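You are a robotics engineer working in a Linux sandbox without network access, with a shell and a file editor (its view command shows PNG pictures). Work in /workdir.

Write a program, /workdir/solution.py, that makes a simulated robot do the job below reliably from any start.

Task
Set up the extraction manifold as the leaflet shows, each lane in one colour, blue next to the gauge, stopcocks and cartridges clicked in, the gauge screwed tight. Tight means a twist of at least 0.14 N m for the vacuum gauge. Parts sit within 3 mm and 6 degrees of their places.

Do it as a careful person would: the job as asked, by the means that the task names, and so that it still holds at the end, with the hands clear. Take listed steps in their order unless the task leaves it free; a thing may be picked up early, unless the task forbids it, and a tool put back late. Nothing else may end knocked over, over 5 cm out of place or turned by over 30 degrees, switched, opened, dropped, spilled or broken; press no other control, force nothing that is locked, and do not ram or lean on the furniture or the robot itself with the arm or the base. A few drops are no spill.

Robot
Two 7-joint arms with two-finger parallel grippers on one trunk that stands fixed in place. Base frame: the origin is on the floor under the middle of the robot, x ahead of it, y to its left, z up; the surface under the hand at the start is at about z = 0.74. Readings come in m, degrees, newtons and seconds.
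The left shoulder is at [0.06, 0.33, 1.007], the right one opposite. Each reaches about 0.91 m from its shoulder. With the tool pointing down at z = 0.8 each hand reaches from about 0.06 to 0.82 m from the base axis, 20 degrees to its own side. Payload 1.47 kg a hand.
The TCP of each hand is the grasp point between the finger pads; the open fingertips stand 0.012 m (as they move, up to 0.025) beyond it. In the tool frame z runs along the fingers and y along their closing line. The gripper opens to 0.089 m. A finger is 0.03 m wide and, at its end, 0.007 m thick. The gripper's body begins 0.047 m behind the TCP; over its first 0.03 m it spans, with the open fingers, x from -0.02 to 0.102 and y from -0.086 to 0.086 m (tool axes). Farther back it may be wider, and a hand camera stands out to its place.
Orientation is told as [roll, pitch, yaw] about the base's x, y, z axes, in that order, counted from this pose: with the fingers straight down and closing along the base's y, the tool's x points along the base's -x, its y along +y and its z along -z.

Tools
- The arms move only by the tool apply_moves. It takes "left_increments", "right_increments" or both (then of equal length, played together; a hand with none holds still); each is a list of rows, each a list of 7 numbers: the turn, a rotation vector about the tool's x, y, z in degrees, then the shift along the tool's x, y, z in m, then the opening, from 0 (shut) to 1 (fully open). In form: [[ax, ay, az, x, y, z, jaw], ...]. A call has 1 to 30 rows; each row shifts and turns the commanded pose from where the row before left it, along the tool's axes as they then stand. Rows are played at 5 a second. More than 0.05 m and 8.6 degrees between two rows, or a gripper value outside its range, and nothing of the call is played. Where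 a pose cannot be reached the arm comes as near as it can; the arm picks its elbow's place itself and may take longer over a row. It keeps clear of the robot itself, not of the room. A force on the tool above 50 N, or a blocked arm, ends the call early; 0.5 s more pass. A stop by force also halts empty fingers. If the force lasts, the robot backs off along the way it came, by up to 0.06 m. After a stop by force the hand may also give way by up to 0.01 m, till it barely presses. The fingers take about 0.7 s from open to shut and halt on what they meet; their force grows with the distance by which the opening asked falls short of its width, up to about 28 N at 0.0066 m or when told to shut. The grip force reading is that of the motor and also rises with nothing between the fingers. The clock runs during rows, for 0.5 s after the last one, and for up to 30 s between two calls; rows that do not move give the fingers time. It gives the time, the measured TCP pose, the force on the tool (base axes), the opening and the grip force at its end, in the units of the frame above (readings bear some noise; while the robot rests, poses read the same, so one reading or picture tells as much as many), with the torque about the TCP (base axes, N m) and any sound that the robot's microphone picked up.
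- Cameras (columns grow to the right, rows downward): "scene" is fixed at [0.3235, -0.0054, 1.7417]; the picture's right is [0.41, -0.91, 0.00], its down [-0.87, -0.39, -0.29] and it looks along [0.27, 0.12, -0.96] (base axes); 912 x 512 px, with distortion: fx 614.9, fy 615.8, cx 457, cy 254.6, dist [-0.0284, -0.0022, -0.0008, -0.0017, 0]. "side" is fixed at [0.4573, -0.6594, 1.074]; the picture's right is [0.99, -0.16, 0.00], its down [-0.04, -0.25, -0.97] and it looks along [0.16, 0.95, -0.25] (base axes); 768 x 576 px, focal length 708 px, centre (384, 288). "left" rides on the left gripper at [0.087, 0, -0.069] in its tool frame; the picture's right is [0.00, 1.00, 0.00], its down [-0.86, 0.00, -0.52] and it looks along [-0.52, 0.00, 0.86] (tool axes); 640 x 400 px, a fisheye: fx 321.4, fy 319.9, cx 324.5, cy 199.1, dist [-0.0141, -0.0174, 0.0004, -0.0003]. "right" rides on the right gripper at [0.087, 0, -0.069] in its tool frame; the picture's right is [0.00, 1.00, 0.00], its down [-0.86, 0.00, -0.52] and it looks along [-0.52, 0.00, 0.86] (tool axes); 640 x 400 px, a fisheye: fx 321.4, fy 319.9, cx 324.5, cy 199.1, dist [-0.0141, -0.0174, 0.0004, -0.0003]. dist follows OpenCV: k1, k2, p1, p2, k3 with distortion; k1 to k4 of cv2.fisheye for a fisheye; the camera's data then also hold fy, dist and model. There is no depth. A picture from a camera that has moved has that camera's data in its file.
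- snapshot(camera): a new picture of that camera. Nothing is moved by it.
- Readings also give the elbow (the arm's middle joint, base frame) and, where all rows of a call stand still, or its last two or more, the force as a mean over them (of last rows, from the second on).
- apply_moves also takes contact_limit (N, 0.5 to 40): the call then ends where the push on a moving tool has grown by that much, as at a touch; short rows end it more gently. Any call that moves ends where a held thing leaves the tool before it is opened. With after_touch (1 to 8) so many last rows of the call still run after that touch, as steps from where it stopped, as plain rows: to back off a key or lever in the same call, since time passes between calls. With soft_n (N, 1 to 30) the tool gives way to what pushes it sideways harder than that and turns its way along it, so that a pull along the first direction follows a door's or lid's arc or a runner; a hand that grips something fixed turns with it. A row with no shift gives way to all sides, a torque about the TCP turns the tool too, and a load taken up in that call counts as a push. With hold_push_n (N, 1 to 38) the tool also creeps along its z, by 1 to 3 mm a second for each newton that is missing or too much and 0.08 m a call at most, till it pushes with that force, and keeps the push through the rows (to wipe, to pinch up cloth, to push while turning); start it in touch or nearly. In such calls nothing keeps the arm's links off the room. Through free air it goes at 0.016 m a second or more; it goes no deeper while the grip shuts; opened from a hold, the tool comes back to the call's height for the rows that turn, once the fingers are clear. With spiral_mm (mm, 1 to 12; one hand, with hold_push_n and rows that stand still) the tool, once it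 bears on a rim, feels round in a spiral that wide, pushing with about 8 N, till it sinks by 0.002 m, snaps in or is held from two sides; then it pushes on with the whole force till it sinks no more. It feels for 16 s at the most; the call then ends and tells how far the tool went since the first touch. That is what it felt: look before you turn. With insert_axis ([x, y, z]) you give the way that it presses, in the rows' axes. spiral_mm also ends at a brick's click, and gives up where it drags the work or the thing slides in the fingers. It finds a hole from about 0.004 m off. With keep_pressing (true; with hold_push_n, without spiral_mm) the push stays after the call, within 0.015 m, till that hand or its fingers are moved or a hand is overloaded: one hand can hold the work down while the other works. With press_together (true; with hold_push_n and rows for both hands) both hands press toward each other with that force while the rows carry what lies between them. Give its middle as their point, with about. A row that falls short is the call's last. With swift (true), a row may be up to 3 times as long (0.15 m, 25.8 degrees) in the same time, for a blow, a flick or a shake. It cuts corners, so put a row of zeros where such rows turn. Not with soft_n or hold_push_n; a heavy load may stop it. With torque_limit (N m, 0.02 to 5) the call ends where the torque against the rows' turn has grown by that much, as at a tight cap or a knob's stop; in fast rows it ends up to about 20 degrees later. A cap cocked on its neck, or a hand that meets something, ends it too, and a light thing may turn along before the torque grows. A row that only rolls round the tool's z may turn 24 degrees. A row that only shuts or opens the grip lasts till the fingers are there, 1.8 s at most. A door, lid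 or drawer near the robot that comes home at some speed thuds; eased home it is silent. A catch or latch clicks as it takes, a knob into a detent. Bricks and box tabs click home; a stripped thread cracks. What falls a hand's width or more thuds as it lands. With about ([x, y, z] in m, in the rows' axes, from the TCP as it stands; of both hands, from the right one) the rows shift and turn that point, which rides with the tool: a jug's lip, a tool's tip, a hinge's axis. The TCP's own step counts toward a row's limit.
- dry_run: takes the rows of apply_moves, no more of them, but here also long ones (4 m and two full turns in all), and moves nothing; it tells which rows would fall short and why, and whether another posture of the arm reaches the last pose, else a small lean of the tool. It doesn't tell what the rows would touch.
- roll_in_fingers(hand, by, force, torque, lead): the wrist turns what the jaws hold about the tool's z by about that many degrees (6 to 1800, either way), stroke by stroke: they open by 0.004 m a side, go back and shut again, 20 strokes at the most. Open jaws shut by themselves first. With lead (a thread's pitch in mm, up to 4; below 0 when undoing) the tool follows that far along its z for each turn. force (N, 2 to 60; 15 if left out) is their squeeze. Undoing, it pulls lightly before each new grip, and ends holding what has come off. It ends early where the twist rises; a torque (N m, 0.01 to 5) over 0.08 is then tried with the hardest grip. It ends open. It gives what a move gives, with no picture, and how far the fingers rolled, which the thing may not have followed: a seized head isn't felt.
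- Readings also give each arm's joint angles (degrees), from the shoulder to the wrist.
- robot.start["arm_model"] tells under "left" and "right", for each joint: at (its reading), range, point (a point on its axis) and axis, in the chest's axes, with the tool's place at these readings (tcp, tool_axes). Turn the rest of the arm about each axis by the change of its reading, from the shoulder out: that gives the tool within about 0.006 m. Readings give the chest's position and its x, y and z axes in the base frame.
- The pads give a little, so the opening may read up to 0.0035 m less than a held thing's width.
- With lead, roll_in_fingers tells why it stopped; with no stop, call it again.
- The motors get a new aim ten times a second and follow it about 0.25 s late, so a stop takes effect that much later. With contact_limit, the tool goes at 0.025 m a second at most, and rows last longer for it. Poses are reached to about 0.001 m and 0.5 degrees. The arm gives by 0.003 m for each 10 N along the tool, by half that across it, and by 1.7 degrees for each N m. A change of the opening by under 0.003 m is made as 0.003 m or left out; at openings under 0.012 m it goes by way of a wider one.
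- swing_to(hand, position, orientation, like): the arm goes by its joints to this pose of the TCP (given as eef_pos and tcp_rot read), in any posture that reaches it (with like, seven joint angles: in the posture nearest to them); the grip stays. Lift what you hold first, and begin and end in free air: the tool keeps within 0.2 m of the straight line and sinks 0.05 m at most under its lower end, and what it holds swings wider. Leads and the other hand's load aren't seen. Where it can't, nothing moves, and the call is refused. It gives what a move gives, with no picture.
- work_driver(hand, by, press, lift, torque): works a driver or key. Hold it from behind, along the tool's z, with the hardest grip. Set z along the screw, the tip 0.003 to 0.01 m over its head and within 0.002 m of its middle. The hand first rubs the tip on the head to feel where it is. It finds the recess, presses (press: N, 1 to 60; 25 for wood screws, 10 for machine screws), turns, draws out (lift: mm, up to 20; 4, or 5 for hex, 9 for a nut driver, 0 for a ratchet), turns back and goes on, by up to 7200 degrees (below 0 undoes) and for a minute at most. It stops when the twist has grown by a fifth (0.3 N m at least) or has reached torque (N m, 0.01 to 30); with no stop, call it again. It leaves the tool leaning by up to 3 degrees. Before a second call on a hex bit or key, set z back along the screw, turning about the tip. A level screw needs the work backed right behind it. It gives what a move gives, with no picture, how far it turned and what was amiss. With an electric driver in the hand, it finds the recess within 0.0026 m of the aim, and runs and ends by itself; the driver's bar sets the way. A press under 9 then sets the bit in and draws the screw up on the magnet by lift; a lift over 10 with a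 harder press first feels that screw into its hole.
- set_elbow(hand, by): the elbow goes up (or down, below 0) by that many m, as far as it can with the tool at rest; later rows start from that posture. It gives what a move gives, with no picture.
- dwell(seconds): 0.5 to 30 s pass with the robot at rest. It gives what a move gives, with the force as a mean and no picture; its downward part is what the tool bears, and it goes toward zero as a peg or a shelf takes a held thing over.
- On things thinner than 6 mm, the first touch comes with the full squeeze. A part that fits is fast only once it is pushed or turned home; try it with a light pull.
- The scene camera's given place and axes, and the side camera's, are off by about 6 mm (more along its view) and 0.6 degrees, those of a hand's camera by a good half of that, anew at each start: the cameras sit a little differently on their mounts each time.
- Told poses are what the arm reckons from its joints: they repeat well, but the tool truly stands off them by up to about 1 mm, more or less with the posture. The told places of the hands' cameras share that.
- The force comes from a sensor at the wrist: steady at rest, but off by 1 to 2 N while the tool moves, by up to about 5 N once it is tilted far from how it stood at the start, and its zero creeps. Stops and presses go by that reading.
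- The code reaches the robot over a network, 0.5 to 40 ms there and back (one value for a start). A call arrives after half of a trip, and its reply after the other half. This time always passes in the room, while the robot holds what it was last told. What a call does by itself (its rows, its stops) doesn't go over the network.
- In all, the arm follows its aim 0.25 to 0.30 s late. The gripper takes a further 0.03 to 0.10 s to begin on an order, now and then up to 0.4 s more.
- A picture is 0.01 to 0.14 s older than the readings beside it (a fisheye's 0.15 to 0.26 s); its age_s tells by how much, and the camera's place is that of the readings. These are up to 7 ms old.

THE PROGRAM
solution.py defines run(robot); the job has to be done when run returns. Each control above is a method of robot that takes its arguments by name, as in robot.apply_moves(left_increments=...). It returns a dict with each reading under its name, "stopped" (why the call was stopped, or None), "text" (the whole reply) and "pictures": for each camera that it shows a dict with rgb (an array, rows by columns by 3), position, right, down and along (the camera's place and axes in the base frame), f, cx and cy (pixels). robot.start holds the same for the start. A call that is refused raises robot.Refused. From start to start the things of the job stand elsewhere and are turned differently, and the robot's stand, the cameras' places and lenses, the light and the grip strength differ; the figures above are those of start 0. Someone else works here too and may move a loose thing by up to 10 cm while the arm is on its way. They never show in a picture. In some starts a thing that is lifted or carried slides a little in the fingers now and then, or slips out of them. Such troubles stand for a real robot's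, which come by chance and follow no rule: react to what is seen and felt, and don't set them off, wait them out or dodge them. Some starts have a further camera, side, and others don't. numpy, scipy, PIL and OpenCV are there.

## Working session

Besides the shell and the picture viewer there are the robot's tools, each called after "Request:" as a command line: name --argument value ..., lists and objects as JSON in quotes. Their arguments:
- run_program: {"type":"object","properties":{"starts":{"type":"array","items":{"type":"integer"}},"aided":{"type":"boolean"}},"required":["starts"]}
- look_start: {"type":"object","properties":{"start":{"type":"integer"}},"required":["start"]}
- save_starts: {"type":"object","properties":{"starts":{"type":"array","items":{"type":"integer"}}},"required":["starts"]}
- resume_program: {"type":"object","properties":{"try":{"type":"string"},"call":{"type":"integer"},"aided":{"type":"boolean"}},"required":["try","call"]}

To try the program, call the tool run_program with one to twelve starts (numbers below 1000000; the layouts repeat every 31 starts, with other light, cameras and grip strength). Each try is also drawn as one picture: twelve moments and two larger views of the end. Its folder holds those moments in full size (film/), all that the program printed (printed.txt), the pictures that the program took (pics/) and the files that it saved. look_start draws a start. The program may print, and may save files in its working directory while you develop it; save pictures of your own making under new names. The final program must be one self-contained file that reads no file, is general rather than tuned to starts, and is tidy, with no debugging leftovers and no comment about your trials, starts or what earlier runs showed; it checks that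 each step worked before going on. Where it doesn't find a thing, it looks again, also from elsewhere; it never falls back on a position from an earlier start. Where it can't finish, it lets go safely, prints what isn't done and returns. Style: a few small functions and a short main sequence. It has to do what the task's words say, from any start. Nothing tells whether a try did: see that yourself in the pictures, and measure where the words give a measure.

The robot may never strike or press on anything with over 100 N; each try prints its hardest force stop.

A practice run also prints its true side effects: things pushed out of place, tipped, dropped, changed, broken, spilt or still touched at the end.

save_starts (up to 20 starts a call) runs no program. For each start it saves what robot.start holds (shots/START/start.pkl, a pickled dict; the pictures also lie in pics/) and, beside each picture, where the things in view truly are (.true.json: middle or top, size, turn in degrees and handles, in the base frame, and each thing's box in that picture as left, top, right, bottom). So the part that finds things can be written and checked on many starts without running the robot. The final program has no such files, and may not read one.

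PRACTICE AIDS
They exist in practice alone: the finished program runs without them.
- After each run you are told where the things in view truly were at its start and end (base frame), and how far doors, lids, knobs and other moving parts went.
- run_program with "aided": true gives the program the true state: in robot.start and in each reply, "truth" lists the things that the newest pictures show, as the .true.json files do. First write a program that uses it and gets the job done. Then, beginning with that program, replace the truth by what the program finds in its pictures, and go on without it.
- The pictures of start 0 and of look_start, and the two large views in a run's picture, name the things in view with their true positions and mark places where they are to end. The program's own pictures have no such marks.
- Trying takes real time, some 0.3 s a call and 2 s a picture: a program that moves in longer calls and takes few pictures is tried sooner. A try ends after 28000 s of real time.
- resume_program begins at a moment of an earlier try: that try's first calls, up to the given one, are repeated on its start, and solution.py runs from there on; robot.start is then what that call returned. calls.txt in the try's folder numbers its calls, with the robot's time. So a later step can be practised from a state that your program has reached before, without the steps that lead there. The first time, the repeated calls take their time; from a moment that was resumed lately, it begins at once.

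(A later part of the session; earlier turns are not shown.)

```bash
cd /workdir && wc -l src/*.py && cat src/a_models.py
```

```text
  170 src/a_models.py
  173 src/b_vision.py
  132 src/c_find.py
  154 src/d_arm.py
  176 src/e_plan.py
  218 src/f_bench.py
  461 src/g_task.py
 1484 total
"""Sets up the extraction manifold: rack, tubes, lid, gauge, stopcocks and cartridges.

Poses are 4 x 4 matrices in the base frame. Each thing is described as a few convex solids. It is found by drawing
those solids as a camera would see them and matching the drawing with the picture. The same solids make up a relief
of the bench, against which grasps and ways are checked.
"""
import functools
import itertools
from collections import namedtuple
from dataclasses import dataclass, replace

import cv2
import numpy as np
from numpy.linalg import inv, norm
from scipy.optimize import least_squares
from scipy.spatial.transform import Rotation

MM = 0.001
TABLE, TRAY_TOP = 0.74, 0.762
CORNER = np.array([0.15, -0.6])  # the near right corner of the part of the bench that is looked at
LANES = {'blue': 74, 'green': 35.5, 'yellow': -35.5, 'red': -74}  # mm along the tank, toward the gauge
HUES = {'blue': (225, 0.53), 'green': (126, 0.35), 'yellow': (41, 0.63), 'red': (0, 0.57)}  # hue, saturation
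HANDLES = -90  # where the stopcocks' handles are to point, in the tank's frame
TONES = {'light': 1, 'pale': 0.3, 'none': 0, 'dark': -1}
SHADES = {'body': -0.06, 'flank': 0.02, 'lit': 0.15}  # of a stopcock and its white handle

# In mm. Of all kinds: the height of the top, the width in the grip, the height of the seat over the bench, and how
# far above its seat the thing meets the rim. Of the small parts also: the middle of the colour, where the part is
# held when it lies, and its height in the tray.
Kind = namedtuple('Kind', 'top width seat entry band waist stowed', defaults=(0, 0, 0))
KINDS = {
    'rack': Kind(76, 18, 10, 85),
    'tube': Kind(68, 16, 14, 36, 59, 56, 6),
    'lid': Kind(56, 22, 80, 15),
    'gauge': Kind(36, 42, 102, 7),
    'stopcock': Kind(24, 13, 118.5, 7, 10, 17.5, 22),
    'cartridge': Kind(64, 15, 142.5, 8, 41, 32, 12),
}
PARTS = ('tube', 'stopcock', 'cartridge')


class Trouble(Exception):
    """Something did not go as planned."""


# ---------------------------------------------------------------- geometry

def pose(position=(0, 0, 0), axes=np.eye(3)):
    T = np.zeros((*np.broadcast_shapes(np.shape(position)[:-1], np.shape(axes)[:-2]), 4, 4))
    T[..., :3, :3], T[..., :3, 3], T[..., 3, 3] = axes, position, 1
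    return T


def shift(x=0, y=0, z=0):
    """A shift in mm."""
    return pose(np.stack(np.broadcast_arrays(x, y, z), -1) * MM)


def rotation(axis, degrees):
    i, j = {'x': (1, 2), 'y': (2, 0), 'z': (0, 1)}[axis]
    R = np.tile(np.eye(3), (*np.shape(degrees), 1, 1))
    R[..., i, i] = R[..., j, j] = np.cos(np.radians(degrees))
    R[..., j, i] = np.sin(np.radians(degrees))
    R[..., i, j] = -R[..., j, i]
    return R


def turn(axis, degrees):
    return pose(axes=rotation(axis, degrees))


def flat(x, y, z, yaw):
    return pose([x, y, z], rotation('z', yaw))


def carry(T, points):
    return np.asarray(points) @ T[:3, :3].T + T[:3, 3]


def bearing(v):
    return np.degrees(np.arctan2(v[..., 1], v[..., 0]))


def wrap(degrees):
    return (degrees + 180) % 360 - 180


def apart(p, q):
    """The distance between two points, seen from above."""
    return norm(np.asarray(p)[..., :2] - np.asarray(q)[..., :2], axis=-1)


# ---------------------------------------------------------------- shapes (mm)

def rod(paint, z0, z1, radius, x=0, y=0):
    a = np.linspace(0, 2 * np.pi, 24, endpoint=False)
    return paint, MM * np.array([[x + radius * np.cos(t), y + radius * np.sin(t), z] for z in (z0, z1) for t in a])


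def box(paint, xs, ys, zs):
    return paint, MM * np.array(list(itertools.product(xs, ys, zs)))


def moved(T, solids):
    return [(paint, carry(T, points)) for paint, points in solids]


def ring(colour):
    return [rod(colour, 39.8, 40, 13.4, LANES[colour]), rod('none', 40, 40.2, 9.6, LANES[colour])]


def port(colour):
    return [rod(colour, 30.5, 38, 7.5, LANES[colour])]


HANDLE = [box('light', (6.4, 10), (-3, 3), (6, 12)), box('light', (10, 13.2), (-1.6, 1.6), (2.5, 15.5))]
BRASS = [box('yellow', (99, 147), (-8, 8), (48, 68)), box('yellow', (121.3, 127.7), (9, 33), (54, 59)),
         rod('yellow', 68, 101, 7, 137), rod('yellow', 101, 111, 3.5, 137)]
FEET = [rod('dark', 1, 1.5, 6.5, x, y) for x in (-87, 87) for y in (-30.5, 30.5)]
WALLS = [box(None, (-99, 99), (s * 35, s * 42), (0, 95)) for s in (-1, 1)]
WALLS += [box(None, (s * 92, s * 99), (-42, 42), (0, 95)) for s in (-1, 1)]


@functools.cache
def shape(kind, colour=None):
    """The solids of a thing, with z up as it is fitted and x toward the gauge. Those without paint aren't drawn."""
    if kind == 'stopcock':
        return [rod(colour, -7, 0, 2), rod(colour, 0, 16, 6.5), rod(colour, 16, 24, 5.2)]
    if kind == 'cartridge':
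        return [rod('light', -6, 0, 2), rod('light', 0, 22.5, 7.5), rod(colour, 22.5, 59.5, 7.5),
                rod('light', 59.5, 62.5, 7.5), rod('light', 62.5, 64, 9.5), rod('none', 64, 64.1, 6.3)]
    if kind == 'tube':
        return [rod('pale', 2, 52, 8), rod(colour, 52, 66, 8), rod('light', 66, 68, 8), rod('pale', 68, 68.1, 6.7)]
    if kind == 'gauge':
        return [rod(None, 0, 12, 8), rod('dark', 12, 35.8, 21), rod('light', 35.8, 36, 19.5)]
    if kind == 'rack':
        return [box(None, (-91.5, 91.5), (-33.5, 33.5), (0, 4)), box('light', (-91.5, 91.5), (-23, 23), (37, 39)),
                *sum(map(ring, LANES), []), rod(None, 40, 76, 9)]
    if kind == 'lid':
        return [box(None, (-102, 102), (-44, 44), (0, 30)), *sum(map(port, LANES), []), rod('dark', 36, 56, 11)]
    if kind == 'tank':
        return BRASS + FEET + WALLS
    return [box('slate', (-116.5, 116.5), (-56.5, 56.5), (0, 22))]


@dataclass(eq=False)
class Thing:
    kind: str
    colour: str = None
    pose: np.ndarray = None
    score: float = 0  # how well it matched the picture
    twist: float = None  # where a stopcock's handle points, about its own z

    def __str__(self):
        return f'the {self.colour} {self.kind}' if self.colour else f'the {self.kind}'

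    @property
    def solids(self):
        return shape(self.kind, self.colour) + ([] if self.twist is None else moved(turn('z', self.twist), HANDLE))

    @property
    def lying(self):
        return abs(self.pose[2, 2]) < 0.5

    @property
    def middle(self):
        return self.at(KINDS[self.kind].band if self.kind in PARTS else 30)

    def at(self, height):
        return carry(self.pose, [0, 0, height * MM])
```

```bash
cd /workdir && cat src/g_task.py
```

```text
# ---------------------------------------------------------------- picking up and putting down

def seats(bench, thing):
    """The poses in which a thing may be fitted, and their costs."""
    spins = np.zeros(1) if thing.kind in ('rack', 'lid') else np.arange(0, 360, 5 if thing.lying else 15)
    costs = 0 if thing.twist is None else np.abs(wrap(spins + thing.twist - HANDLES)) / 60
    return bench.tank.pose @ seat(thing.kind, thing.colour) @ turn('z', spins), costs


def clearings(bench, arm, thing, reserved=()):
    """The poses in which a thing may be put down on a free part of the bench, and their costs."""
    relief = Relief(bench.backdrop, [t for t in (bench.tray, bench.tank, *bench.loose, *reserved) if t is not thing])
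    yaws = np.arange(0, 360, 20)
    if thing.kind not in PARTS:
        return pose(free_spot(relief, [arm], thing.middle, 115)) @ turn('z', yaws), 0
    spot = free_spot(relief, bench.hands(arm), thing.middle, 55)
    yaw, roll = grid(yaws, [0] if thing.lying else np.arange(0, 360, 15))
    lying = pose([*spot[:2], 0]) @ turn('z', yaw) @ laid(thing.kind, TABLE) @ shift(z=-KINDS[thing.kind].top / 2)
    regrasp = np.min([effort(hand, aimed(spot + [0, 0, 0.026], yaw), 0.03, relief) for hand in bench.hands(arm)], 0)
    return lying @ turn('z', roll), np.abs(wrap(yaw)) / 60 + regrasp


def plan_for(bench, arm, thing, reserved):
    """An arm and a grasp for a thing. If it is in the way or can't be fitted with any grasp, also where it is to go."""
    relief, options = bench.relief([thing]), []
    for aside, (extra, hand) in itertools.product((False, True), zip((0, 5), bench.hands(arm))):
        extra += 25 * aside
        if (thing.kind != 'gauge' if aside else not reserved) and all(extra < option[0] for option in options):
            goals = clearings(bench, hand, thing, reserved) if aside else seats(bench, thing)
            plan = choose_grasp(hand, thing, goals, relief, not aside)
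            options.append((plan.cost + extra, hand, plan, goals if aside else None))
    return min(options, key=lambda option: option[0])[1:]


def nudge(bench, arm, thing):
    """Presses lightly on a lying part with shut fingers, and draws it toward open ground."""
    relief, ways = bench.relief([thing]), 0.03 * rotation('z', np.arange(0, 360, 15))[:, :, 0]
    cramped = sum((relief.clearance(pose(ways * share) @ thing.pose, outline(thing), margin) < -2 * MM) / (1 + margin / 12)
                  for share in (0.3, 0.6, 1, 1.5) for margin in (0, 12, 24))
    way = ways[np.argmin(cramped + 30 * np.maximum(apart(thing.middle + ways, shoulder(arm.side)), 0.6))]
    heading, tilt, x, y = grid(np.arange(0, 360, 15), np.arange(-30, 41, 10), [-9, 0, 9], [-4, 0, 4])
    edge = np.where(tilt, 15 * np.sign(tilt), x)  # the part of the fingertips that touches
    tools = aimed(thing.middle + [0, 0, KINDS[thing.kind].width / 2 * MM], heading, tilt) @ shift(edge, y, -fingertip(0) / MM)
    costs = [effort(hand, tools, 0, relief) + effort(hand, pose(way) @ tools, 0, relief) + detour(hand, tools)
             + np.abs(tilt) / 5 + np.abs(y) / 4 + np.abs(x) / 9 for hand in bench.hands(arm)]
    which, k = np.unravel_index(np.argmin(costs), np.shape(costs))
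    log('nudge', thing, which, costs[which][k], way, heading[k], tilt[k], x[k], y[k], check=thing)  #dev
    if np.isfinite(costs[which][k]):
        arm = bench.hands(arm)[which]
        hover(bench, arm, Plan(tools[k], 0, 0, 0))
        arm.move(shift(z=12) @ tools[k], step=0.005, contact_limit=4)
        arm.move(shift(z=-3) @ tools[k], step=0.002, contact_limit=2.5)
        log('touched', (arm.tool - tools[k])[:3, 3] / MM, arm.read('ft_force'))  #dev
        arm.move(pose(way) @ arm.tool, step=0.002, hold_push_n=3)
        log('drawn', (arm.tool - tools[k])[:3, 3] / MM, arm.read('ft_force'), check=thing)  #dev
        thing.pose = pose(way / 2) @ thing.pose
        let_go(bench, arm)


def hover(bench, arm, plan):
    relief = bench.relief()
    bench.use(arm).gap = plan.gap
    travel(arm, relief.lifted(plan.tool[None], hand_points(round(plan.gap, 3)), 0.05)[0], relief)


def grip(bench, arm, thing, plan):
    """Comes down on a thing, grips it, and lifts it clear."""
    relief, touch = bench.relief([thing]), thing.lying and plan.gap < 0.04
    arm.gap = plan.gap
    arm.move(pose([0, 0, arm.tool[2, 3] - plan.tool[2, 3]]) @ plan.tool)
    arm.move(shift(z=-2 if touch else 0.5) @ plan.tool, step=0.005, contact_limit=2.5 if touch else 4)
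    log('descended', (arm.tool - plan.tool)[:3, 3] / MM, arm.reply['stopped'])  #dev
    if arm.tool[2, 3] > plan.tool[2, 3] + 3 * MM:
        raise Trouble(f'the fingers met something on their way to {thing}')
    if arm.grip(0) < (KINDS[thing.kind].width - 4.5) * MM:
        raise Trouble(f'the fingers missed {thing}')
    log('gripped', thing, float(arm.read('grip_width')), plan.width, plan.gap)  #dev
    bench.loose.remove(thing)
    held = inv(arm.tool) @ thing.pose
    held[1, 3] = (inv(plan.tool) @ thing.pose)[1, 3]  # the fingers centre it
    arm.load, arm.taken = replace(thing, pose=held), plan
    rise(arm, relief)
    if thing.kind == 'stopcock' and thing.lying and arm.read('grip_width') < 0.016 < plan.width:
        held[1, 3], arm.load.twist = 0, 180  # the squeeze has rolled its handle upward
        arm.taken = plan._replace(width=0.013)
    log('lifted', float(arm.read('grip_width')), check=replace(arm.load, pose=arm.tool @ held))  #dev


def put_down(bench, arm, tool):
    """Lowers the load to a tool pose, or until it rests, and lets go."""
    relief = bench.relief()
    travel(arm, relief.lifted(tool[None], arm.points)[0], relief)
    arm.move(shift(z=-3) @ tool, step=0.005, contact_limit=3)
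    bench.loose.append(replace(arm.load, pose=tool @ arm.load.pose))
    log('put down', (arm.tool - tool)[:3, 3] / MM, check=bench.loose[-1])  #dev
    let_go(bench, arm)


def let_go(bench, arm):
    """Opens the fingers a little and draws the hand up."""
    if arm.gap == 0:
        width = max(arm.read('grip_width') + MM, arm.taken.width if arm.load else 0.013)
        arm.load = None
        arm.grip(width + RELEASE)
    rise(arm, bench.relief())


def pick(bench, arm, kind, colour, reserved=()):
    """Looks at a thing from close above and picks it up. Returns the arm that holds it, or None if it was set aside."""
    for looks in range(7):
        thing = bench.find(arm, kind, colour)
        arm, plan, goals = plan_for(bench, arm, thing, reserved)
        if np.isinf(plan.cost):
            log('no grip', thing, check=thing)  #dev
            if looks and thing.lying:
                nudge(bench, arm, thing)
            sides = np.abs(wrap(np.arange(0, 360, 15) - 90 * looks)) / 20
            bench.confirm(bench.look_at(bench.use(arm), thing.middle, costs=sides), thing)
            continue
        hover(bench, arm, plan)
        hidden = bench.relief([thing]).hides(thing.middle, arm.tool[None])[0]
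        seen = bench.confirm(arm.look(), thing)
        log('hover', thing, plan.cost, hidden, seen and (seen.score, (seen.middle - thing.middle) / MM, seen.twist), check=seen)  #dev
        if hidden and not seen:
            bench.loose.append(seen := thing)
        if not seen:
            continue
        hand, closer, goals = plan_for(bench, arm, seen, reserved)
        if np.isinf(closer.cost):
            continue
        log('plan', hand.name, closer.cost, 'aside' if goals else 'direct', closer.gap, closer.tool[:3, 0].round(1), closer.tool[:3, 2].round(1))  #dev
        way = inv(plan.tool) @ closer.tool
        if hand is not arm or norm(way[:3, 3]) > 0.025 or np.trace(way[:3, :3]) < 2.7:
            if looks < 2 or apart(seen.middle, thing.middle) > 5 * MM:
                continue
            hover(bench, hand, closer)
        grip(bench, hand, seen, closer)
        if not goals:
            return hand
        return put_down(bench, hand, placing(hand, hand.load.pose, closer.width, goals, bench.relief())[0])
    raise Trouble(f'{Thing(kind, colour)} could not be picked up')


def take(bench, arm, thing):
    """Picks a thing up with a grip that lets it be fitted. Returns the arm that holds it."""
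    for _ in range(4):
        if hand := pick(bench, arm, thing.kind, thing.colour):
            return hand
    raise Trouble(f'there is no good grip for {thing}')


# ---------------------------------------------------------------- fitting

def seat_pose(bench, arm):
    """The easiest tool pose with which the load sits in its seat."""
    tool, cost = placing(arm, arm.load.pose, arm.taken.width, seats(bench, arm.load), bench.relief())
    if np.isinf(cost):
        raise Trouble(f'the seat of {arm.load} cannot be reached')
    return tool


def check_hold(arm, view):
    """Measures how the rack or the lid hangs in the fingers."""
    T = arm.tool @ arm.load.pose
    T, _, agreeing = adjust(sightings(view, lanes_of(arm.load.kind), T, 0.015), T, 5 * MM)
    log('in hand', agreeing, (inv(arm.load.pose) @ inv(arm.tool) @ T)[:3, 3] / MM, wrap(bearing(T[:3, 0]) - bearing((arm.tool @ arm.load.pose)[:3, 0])))  #dev
    if agreeing > 2:
        arm.load.pose = inv(arm.tool) @ T


def lower(arm, tool, entry):
    """Lowers the load into its seat with a light push, feeling for the hole if it meets the rim. True if it is in."""
    def short():
        log('  lower', (arm.tool - tool)[:3, 3] / MM, arm.reply['stopped'], arm.read('ft_force'), arm.heard, check=replace(arm.load, pose=tool @ arm.load.pose))  #dev
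        return (arm.tool[2, 3] - tool[2, 3]) / MM

    def push(force):
        arm.move(shift(z=-6) @ tool, step=0.002 if entry < 20 else 0.004, contact_limit=force)
        return short()

    arm.rest(1)
    arm.move(shift(z=entry + 7) @ tool, step=0.005, contact_limit=4)
    touch = push(4)
    if touch < 2.5 or push(9) < max(4.5, min(touch - 1.5, 7)):
        return True
    arm.rest(hold_push_n=8, spiral_mm=4, insert_axis=(-arm.tool[2, :3]).tolist())
    return short() < 5 or 'snap' in arm.heard


def insert(bench, arm):
    """Carries the load to the manifold and sets it into its seat."""
    thing, arm.heard = arm.load, ''
    for _ in range(2):
        view = bench.measure(arm, thing.kind, posture(arm.side, seat_pose(bench, arm)[None])[0][0])
        if thing.kind in ('rack', 'lid'):
            check_hold(arm, view)
        tool, relief = seat_pose(bench, arm), bench.relief()
        travel(arm, relief.lifted(tool[None], arm.points)[0], relief)
        if lower(arm, tool, KINDS[thing.kind].entry):
            return
        rise(arm, relief)
    raise Trouble(f'{thing} does not go into its seat')


def click(arm):
    """Presses the gripped part home. Returns whether it was heard to click."""
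    for force in (24, 32):
        arm.move(shift(z=-force / 2) @ arm.tool, step=0.001, contact_limit=force)
        log('press', arm.tool[:3, 3], arm.reply['stopped'], arm.read('ft_force'), arm.heard)  #dev
        if 'snap' in arm.heard:
            return True


def regrip(bench, arm, depth, headings, spins=0, costs=0):
    """Grips the thing that was fitted last from above, so that it can be turned by a spin. Returns which way it took."""
    thing = bench.manifold()[-1]
    width = KINDS[thing.kind].width * MM
    gap = width + RELEASE + 0.004 * (thing.kind == 'cartridge')
    start = aimed(thing.at(KINDS[thing.kind].top - depth + fingertip(width) / MM), headings)
    end = start @ turn('z', -spins)
    relief = Relief(bench.backdrop, bench.manifold()[:-1])
    winding = np.abs(posture(arm.side, end)[0] - posture(arm.side, start)[0]).max(-1) > np.abs(spins) + 20
    k = np.argmin(costs + effort(arm, start, gap, relief) + effort(arm, end, gap, relief) + 50 * winding + detour(arm, start))
    arm.gap = gap
    travel(arm, shift(z=depth + 20) @ start[k], bench.relief())
    arm.rest(1)
    arm.move(start[k], step=0.005, contact_limit=4)
    if arm.tool[2, 3] > start[k, 2, 3] + 4 * MM or not -0.003 < arm.grip(0) - width < 0.005:
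        raise Trouble(f'the fingers missed {thing}')
    return k


def turn_handle(bench, arm, thing):
    """Turns a stopcock that rests in its port till its handle points to the front. Ends with it gripped."""
    for _ in range(6):
        view = bench.inspect(arm, thing, [thing.twist])
        if not view:
            raise Trouble(f'{thing} does not stand in its port')
        yaw, under = bearing(bench.tank.pose[:3, 0]), moved(inv(seat('stopcock', thing.colour)), bench.stack(thing.colour)[:1])
        twist, facing = find_handle(view, bench.manifold()[-1], under), bearing(arm.tool[:3, 0]) - yaw
        log('handle', thing.twist, twist, facing, check=(seen := replace(bench.manifold()[-1], twist=twist)))  #dev
        if abs(wrap(twist - facing)) > 50:
            thing.twist = facing + 100
            continue
        thing.twist = twist
        off = wrap(HANDLES - thing.twist)
        skew, spin = grid([0, -10, 10, 180], np.array([off, off / 2]))
        k = regrip(bench, arm, 16, yaw + thing.twist + skew, spin, np.minimum(np.abs(skew), 10) / 10 + 20 * (spin != off))
        log('turn', skew[k], spin[k], float(arm.read('grip_width')), check=seen)  #dev
        if abs(spin[k]) > 1.5:
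            arm.move(arm.tool @ turn('z', -spin[k]))
            thing.twist += spin[k]
        if abs(off) < 30 and spin[k] == off:
            return
        let_go(bench, arm)
    raise Trouble(f'the handle of {thing} could not be turned')


def tighten(arm):
    """Screws the gripped gauge on. Returns whether it got tight."""
    arm.load, arm.gap = None, 0.05
    for _ in range(4):
        stopped = arm.call('roll_in_fingers', hand=arm.name, by=720, force=25, torque=0.2, lead=1.0)
        log('roll', stopped, arm.tool[:3, 3])  #dev
        if stopped:
            return 'torque asked' in stopped


def fasten(bench, arm, thing):
    """Screws or clicks a thing home that rests in its seat, and lets go of it."""
    if thing.kind == 'stopcock':
        let_go(bench, arm)
        turn_handle(bench, arm, thing)
    elif thing.kind in ('gauge', 'cartridge') and not arm.load:
        regrip(bench, arm, 16, np.arange(0, 360, 15))
    fast = tighten(arm) if thing.kind == 'gauge' else click(arm) if thing.kind in ('stopcock', 'cartridge') else True
    let_go(bench, arm)
    if not fast:
        raise Trouble(f'{thing} does not hold fast')


def fit(bench, thing, again):
    """Fetches a thing, fits it, and looks whether it is in place."""
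    arm = bench.use(bench.left if thing.kind in ('rack', 'lid') else bench.right)
    if not (again and bench.inspect(arm, thing)):
        below = Thing('stopcock', thing.colour, twist=HANDLES)
        if again and thing.kind == 'cartridge' and not bench.inspect(arm, below):
            fit(bench, below, False)
        arm = take(bench, arm, thing)
        insert(bench, arm)
        bench.fitted.append(replace(thing, pose=seat(thing.kind, thing.colour), twist=None))
        if thing.kind == 'stopcock':
            thing.twist = bearing((inv(bench.tank.pose) @ arm.tool @ arm.load.pose)[:3, 0]) + (arm.load.twist or 0)
    fasten(bench, arm, thing)
    if not bench.inspect(arm, thing, [HANDLES] if thing.kind == 'stopcock' else (-90, 90)):
        raise Trouble(f'{thing} is not in its place')
    log('FITTED', thing, check=replace(bench.manifold()[-1], twist=HANDLES if thing.kind == 'stopcock' else None))  #dev


# ---------------------------------------------------------------- moving the tank

def work_poses(tank):
    """Sets of tool poses of which one each is needed at the tank: upright over both ends, level from both sides."""
    yaw = bearing(tank[:3, 0])
    upright = [aimed(carry(tank, [x, 0, 0.17]), yaw + np.arange(0, 360, 90)) for x in (-0.074, 0.137)]
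    level = [aimed(carry(tank, [x, 0, 0.136]), yaw + side + np.arange(-21, 22, 14), 90) @ shift(z=-19)
             for x in (-0.04, 0.04) for side in (-90, 90)]
    return np.array(upright + level)


def tank_route(bench, movable):
    """The cost and the stops of a way, of one or two straight legs, on which the tank gets to where it is best worked on."""
    T, relief, body = bench.tank.pose, bench.relief([bench.tank, *movable]), outline(bench.tank)
    x, y = grid(np.arange(0.36 - T[0, 3], 0.1, 0.015), np.arange(-0.3, 0.3, 0.015))
    here, ways = np.zeros(3), np.stack([x, y, 0 * x], -1)

    def free(shifts, margin):
        return relief.clearance(pose(shifts) @ T, body, margin) > 0

    def crowding(shifts):
        parts = Relief(bench.backdrop, [t for t in bench.loose if t.kind in PARTS[1:]])
        return sum(parts.clearance(pose(shifts) @ T, body * [1, 1, 0], margin) < 0 for margin in (36, 48, 60, 72))

    def straight(a, b):
        line = np.linspace(a, b, 25)
        return np.all(free(line, 6) | (norm(line, axis=-1) < 0.012))

    ways = np.vstack([here, ways[free(ways, 9)]])
    tools = pose(ways)[:, None, None] @ work_poses(T)
    strain = np.minimum(*(posture(side, tools.reshape(-1, 4, 4))[1] + 2 * (side > 0) for side in (-1, 1)))
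    cost = strain.reshape(tools.shape[:3]).min(-1).clip(0, 20).sum(-1) / 2
    cost += 30 * np.maximum(apart(ways + T[:3, 3], shoulder(-1)) - 0.56, 0) + 2 * ~free(ways, 30) + 2 * crowding(ways)
    cost += 60 * np.maximum(apart(ways + T[:3, 3], shoulder(1)) - 0.6, 0) + 3 * norm(ways, axis=-1) + 3 * ways.any(-1)
    corners = [way for way in ways[1::5] if straight(here, way)]
    for k in np.argsort(cost):
        goal = ways[k]
        for via in [here] + sorted(corners, key=lambda via: norm(via) + norm(goal - via))[:30]:
            if straight(via, goal):
                log('tank goal', len(movable), via, goal + T[:3, 3], cost[k], cost[0])  #dev
                return cost[k], [stop for stop in (via, goal) if stop.any()]


def clear_route(bench):
    """Chooses the tank's way. Where that pays, it sets aside what lies there."""
    lid = [t for t in bench.loose if t.kind == 'lid']
    choices = [[], lid, lid + [t for t in bench.loose if t.lying]]
    costs, routes = zip(*(tank_route(bench, movable) for movable in choices))
    k = np.argmin(np.add(costs, (0, 4, 12)))
    lane = [replace(bench.tank, pose=pose(way) @ bench.tank.pose)
            for a, b in itertools.pairwise([np.zeros(3), *routes[k]]) for way in np.linspace(a, b, 60)]
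    in_the_way = [t for t in choices[k] if Relief(bench.backdrop, lane).above(carry(t.pose, outline(t)) * [1, 1, 0], 9).min() < -0.83]
    for thing in in_the_way:
        pick(bench, bench.left, thing.kind, thing.colour, lane)
    return clear_route(bench) if in_the_way else routes[k]


def bring_near(bench, thing, again):
    """Draws the tank by one of its long walls to where both arms reach it."""
    arm = bench.use(bench.left)
    route = clear_route(bench)
    if not route:
        return
    bench.measure(arm)
    T, relief, gap = bench.tank.pose, bench.relief(), 0.019
    side, heading, tilt = grid([-1, 1], [0, 180], [-20, -10, 0, 10, 20])
    walls = carry(T, np.outer(side, [0, 0.0386, 0]) + [0, 0, 0.085])
    tools = aimed(walls, bearing(T[:3, 0]) + heading, tilt) @ shift(z=-8)
    cost = effort(arm, tools, gap, relief) + sum(posture(arm.side, pose(way) @ tools)[1] for way in route)
    cost += np.abs(tilt) / 5 + detour(arm, tools) - 3 * side * (T[:3, 1] @ route[0]) / norm(route[0])
    tool, arm.gap = tools[np.argmin(cost)], gap
    travel(arm, relief.lifted(tool[None], arm.points)[0], relief)
    arm.rest(1)
    arm.move(tool, step=0.005, contact_limit=4)
    if arm.tool[2, 3] > tool[2, 3] + 5 * MM or not 0.004 < arm.grip(0) < 0.01:
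        raise Trouble('the fingers missed the wall of the tank')
    start = arm.tool
    arm.move(shift(z=5) @ start)  # this takes most of the weight off its feet
    for a, b in itertools.pairwise([np.zeros(3)] + route):
        arm.move(pose(b - a) @ arm.tool, step=0.012)
        log('drag', (arm.tool - pose(b) @ start)[:3, 3] / MM, arm.read('ft_force'), arm.read('grip_width'), arm.reply['stopped'])  #dev
    arm.move(shift(z=-5) @ arm.tool, step=0.002)
    bench.tank.pose = pose((arm.tool - start)[:3, 3] * [1, 1, 0]) @ T
    let_go(bench, arm)
    bench.measure(arm)


# ---------------------------------------------------------------- the job

def get_bearings(bench, thing, again):
    """Finds everything, and measures how the left hand's camera and the scene camera sit."""
    bench.survey()
    rack = bench.find(bench.left, 'rack', None)
    T = bench.calibrate(bench.left, rack.pose)
    bench.survey()
    if apart(bench.find(bench.left, 'rack', None).middle, rack.middle) > 3 * MM:
        raise Trouble('the rack has been moved meanwhile')
    bench.scene_error = (rack.pose - T)[:3, 3] * [1, 1, 0]
    for known in (bench.tank, bench.tray, *bench.loose):
        known.pose = pose(-bench.scene_error) @ known.pose


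def find_small_parts(bench, thing, again):
    """Measures how the right hand's camera sits, and looks over the tray with it."""
    bench.calibrate(bench.use(bench.right), bench.tank.pose @ seat('rack'))
    bench.sweep(bench.right)


def make_safe(bench):
    """Puts down what the hands hold, lets go, and takes the arms out of the way."""
    for arm in (bench.left, bench.right):
        if arm.load:
            rise(arm, bench.relief())
            tool, cost = arm.taken.tool, np.inf
            if arm.load.kind in PARTS:
                goals = clearings(bench, arm, replace(arm.load, pose=tool @ arm.load.pose))
                aside, cost = placing(arm, arm.load.pose, arm.taken.width, goals, bench.relief())
            put_down(bench, arm, aside if cost < 12 else tool)
        let_go(bench, arm)
        bench.park(arm)


def persist(bench, step, thing):
    """Runs a step. After trouble it makes all safe, looks at the bench anew, and tries again."""
    for attempt in range(6):
        try:
            if attempt:
                make_safe(bench)
                bench.survey()
            return step(bench, thing, attempt > 0)
        except Trouble as trouble:
            print(f'Trouble: {trouble}.')
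            log('TROUBLE', trouble)  #dev
    raise Trouble(f'gave up on {thing}')


def job():
    def each(kind, colours=LANES):
        return [(fit, Thing(kind, colour, twist=HANDLES if kind == 'stopcock' else None)) for colour in colours]

    inner_first = sorted(LANES, key=lambda colour: abs(LANES[colour]))  # there is little room beside the knob
    return [(get_bearings, 'finding the things'), (fit, Thing('rack')), (bring_near, 'moving the tank'),
            (find_small_parts, 'finding the small parts'), *each('tube'), (fit, Thing('lid')), (fit, Thing('gauge')),
            *each('stopcock', inner_first), *each('cartridge')]


def run(robot):
    bench, steps = Bench(robot), job()
    try:
        while steps:
            checkpoint(bench, steps)  #dev
            persist(bench, *steps[0])
            steps.pop(0)
        print('The manifold is set up.')
    except Trouble as trouble:
        print(f'Stopped: {trouble}. Not fitted:', ', '.join(str(thing) for step, thing in steps if step is fit))
    try:
        make_safe(bench)
    except Trouble as trouble:
        print(f'The arms stay where they are: {trouble}.')
```

```bash
cd /workdir && cat src/e_plan.py
```

```text
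# ---------------------------------------------------------------- planning

Plan = namedtuple('Plan', 'tool width gap cost')  # where the hand grips, what width it meets, how wide it opens


class Relief:
    """The heights of all that stands on the bench."""
    CELL, SIZE = 1.5 * MM, (600, 860)

    def __init__(self, backdrop, things):
        heights = np.zeros_like(backdrop)
        solids = [points for thing in things for _, points in moved(thing.pose, thing.solids)]
        for points in sorted(solids, key=lambda points: points[:, 2].max()):
            hull = cv2.convexHull(np.int32((points[:, :2] - CORNER) / self.CELL * 16))
            cv2.fillConvexPoly(heights, hull, points[:, 2].max(), cv2.LINE_8, 4)
        self.grown = {0: np.maximum(heights, backdrop)}

    def above(self, points, margin=0):
        """How far points lie over the relief, once that is widened by a margin (mm)."""
        if margin not in self.grown:
            disc = cv2.getStructuringElement(cv2.MORPH_ELLIPSE, (2 * round(margin * MM / self.CELL) + 1,) * 2)
            self.grown[margin] = cv2.dilate(self.grown[0], disc)
        col, row = (np.clip((points[..., k] - CORNER[k]) / self.CELL + 0.5, 0, self.SIZE[k] - 1).astype(int) for k in (0, 1))
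        return points[..., 2] - self.grown[margin][row, col]

    def clearance(self, poses, points, margin):
        """For each pose, the least height over the relief of the points that ride with it."""
        batches = np.array_split(poses, len(poses) // 200 + 1)
        return np.hstack([self.above(points @ T[:, :3, :3].transpose(0, 2, 1) + T[:, None, :3, 3], margin).min(1) for T in batches])

    def lifted(self, tools, points, least=0.0):
        """The tool poses, raised until the points are well clear."""
        return shift(z=np.maximum(least, 0.02 - self.clearance(tools, points, 12)) / MM) @ tools

    def hides(self, point, tools):
        """Whether something stands between a point and the hand's camera."""
        eyes = (tools @ CAMERA)[:, None, :3, 3]
        return self.above(point + np.linspace(0.05, 0.6, 20)[:, None] * (eyes - point)).min(1) < 0


def aimed(point, heading, tilt=0):
    """A tool at a point, fingers down, its camera toward the heading; a tilt raises the camera's side."""
    return pose(point) @ turn('z', np.add(heading, 180)) @ DOWN @ turn('y', tilt)


def grid(*axes):
    return [a.ravel() for a in np.meshgrid(*axes)]


def effort(arm, tools, gaps, relief):
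    """How awkward it is to come down to each tool pose; infinite if out of reach, or if the hand would touch."""
    cost, gaps = np.full(len(tools), np.inf), np.broadcast_to(np.round(gaps, 3), len(tools))
    level = np.abs(tools[:, 2, 1]) < 0.1
    if level.any():
        cost[level] = (posture(arm.side, tools[level])[1] + posture(arm.side, shift(z=90) @ tools[level])[1]) / 2
    for gap in set(gaps[np.isfinite(cost)]):
        for margin, penalty in ((1.5, np.inf), (3, 2), (6, 1)):
            these = np.isfinite(cost) & (gaps == gap)
            cost[these] += np.where(relief.clearance(tools[these], hand_points(gap), margin) < MM, penalty, 0)
    return cost


def detour(arm, tools, then=None):
    """A cost for the way that the joints have to go, and for postures like those that led to trouble."""
    joints = posture(arm.side, tools)[0]
    cost = np.abs(joints - (arm.read('joint angles') if then is None else then)).max(-1) / 90
    return cost + sum(6 * (np.abs(joints - shunned).max(-1) < 30) for shunned in arm.shunned)


def legs(side, start, end):
    """The stops into which a swing by the joints is cut so that each leg keeps near its straight line."""
    way = forward(side, np.linspace(start, end, 21))[:, :3, 3]
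    if norm(way - np.linspace(way[0], way[-1], 21), axis=-1).max() < 0.12 and way[:, 2].min() > way[[0, -1], 2].min() - 0.03:
        return [end]
    return legs(side, start, (start + end) / 2) + legs(side, (start + end) / 2, end)


def travel(arm, goal, relief):
    """Swings the arm to a pose in free air, by a way that clears the relief."""
    start, ((end,), (strain,)) = arm.read('joint angles'), posture(arm.side, goal[None])
    if np.isinf(strain):
        raise Trouble(f'a place is out of the {arm.name} arm\'s reach')
    for lift, lead in itertools.product((0, 3, 6, 10, 15, 22, 30), (0.5, 0.2, 0)):
        stops = [start + share * (end - start) - [0, lift, 0, 0, 0, 0, 0] for share in sorted({lead, 1 - lead}) if lift]
        pairs = list(itertools.pairwise([start, *stops, end]))
        way = forward(arm.side, np.vstack([np.linspace(a, b, 40) for a, b in pairs]))
        clearance = relief.clearance(way, arm.points, 8)
        if clearance.min() > min(0.012, clearance[0] - MM):
            *stops, _ = [stop for a, b in pairs for stop in legs(arm.side, a, b)]
            arm.shunned.append(end)
            for stop in stops:
                arm.swing(stop, forward(arm.side, stop[None])[0])
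            arm.swing(end, goal)
            return arm.shunned.pop()
    arm.shunned.append(end)
    raise Trouble(f'the {arm.name} arm finds no free way')


def rise(arm, relief):
    """Draws the hand straight up until it and its load are clear."""
    arm.move(relief.lifted(arm.tool[None], arm.points, 0.02)[0], step=0.015)


def hold_point(thing):
    """The point of a thing that the pads centre on, and how far they reach below it."""
    kind = KINDS[thing.kind]
    if thing.lying:
        return thing.at(kind.waist), kind.width / 2 * MM
    return thing.at(kind.top - 8 if thing.pose[2, 2] > 0 else 12), 8 * MM


def grasps(thing, exact):
    """Ways to grip a thing from above; the exact ones leave no doubt about how it then sits in the fingers."""
    point, below = hold_point(thing)
    gripped = thing.solids[-1:] if thing.kind in ('rack', 'lid') else thing.solids
    body = np.vstack([points for _, points in moved(thing.pose, gripped)])
    along = bearing(thing.pose[:3, 2]) if thing.lying else bearing(thing.pose[:3, 0]) + (thing.twist or 0)
    for angle, tilt, slide in itertools.product(range(0, 360, 15), range(-30, 61, 10), (0, -10, 10)):
        skew = abs(wrap(2 * angle)) / 2
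        cost, true = abs(tilt) / 10 + abs(slide) / 4, True
        if thing.lying:
            true = skew == 0 and abs(tilt) <= (0 if thing.kind == 'stopcock' else 20) and not slide
            cost += 4 if skew == 90 else np.inf if skew > 45 else skew / 10 + 3 * (thing.kind == 'stopcock' and tilt != 0)
        elif thing.kind == 'stopcock':
            true, cost = skew <= 15, cost + (0 if skew <= 15 else skew / 10)
        elif thing.kind in ('rack', 'lid'):
            cost += (90 - skew) / 15 + 3 * abs(slide)
        elif thing.kind == 'gauge':
            true = not (tilt or slide)
        across = turn('z', along + angle)[:3, 1]
        span = (body - point) @ across
        sin, cos = np.sin(np.radians(abs(tilt))), np.cos(np.radians(tilt))
        x = slide * MM - np.sign(tilt) * max(0.015 - below / (2 * sin + 1e-9), 0)
        depth = (below - (0.015 + np.sign(tilt) * x) * sin) / cos
        if abs(x) < 0.012 and depth > 0 and (true or not exact) and np.isfinite(cost):
            middle, width = point + across * (span.min() + span.max()) / 2, np.ptp(span)
            tool = aimed(middle, along + angle, tilt) @ pose([-x, 0, depth - fingertip(width)])
            yield Plan(tool, width, min(width + 0.012, OPEN), cost)
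            yield Plan(tool, width, min(width + 0.006, OPEN), cost + 1.5)


def choose_grasp(arm, thing, goals, relief, exact):
    """The easiest grasp with which the arm can also put the thing at one of its goals."""
    tools, widths, gaps, costs = map(np.array, zip(*grasps(thing, exact)))
    costs += effort(arm, tools, gaps, relief) + detour(arm, tools) + 3 * relief.hides(thing.middle, shift(z=70) @ tools)
    plan = Plan(None, None, None, np.inf)
    for k in np.argsort(costs)[:120]:
        if costs[k] >= plan.cost:
            break
        total = costs[k] + placing(arm, inv(tools[k]) @ thing.pose, widths[k], goals, relief)[1]
        if total < plan.cost:
            plan = Plan(tools[k], widths[k], gaps[k], total)
    return plan


def placing(arm, held, width, goals, relief):
    """The easiest tool pose with which a held thing is at one of its goals (poses and costs), and its cost."""
    poses, costs = goals
    tools = poses @ inv(held)
    costs = costs + effort(arm, tools, width + RELEASE, relief) + detour(arm, tools) / 2
    return tools[np.argmin(costs)], costs.min()


def free_spot(relief, arms, near, radius):
    """A free place on the bench, with room for the hand, in easy reach of the arms, above all of the first."""
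    x, y = grid(np.arange(0.34, 0.75, 0.015), np.arange(-0.45, 0.58, 0.015))
    spots = np.stack([x, y, np.full_like(x, TABLE)], -1)
    cost = apart(spots, near)
    for weight, height, reach in ((10, 0, radius), (1, 55, 115)):
        disc = np.vstack([rod(None, height, height, r)[1][:24] for r in np.arange(reach, 0, -12)])
        cost += weight * (relief.clearance(pose(spots), disc, 9) < 0)
    for weight, arm in zip((3, 1.5), arms):
        cost += weight * np.maximum(np.abs(apart(spots, shoulder(arm.side)) - 0.53) - 0.1, 0)
    return spots[np.argmin(cost)]
```

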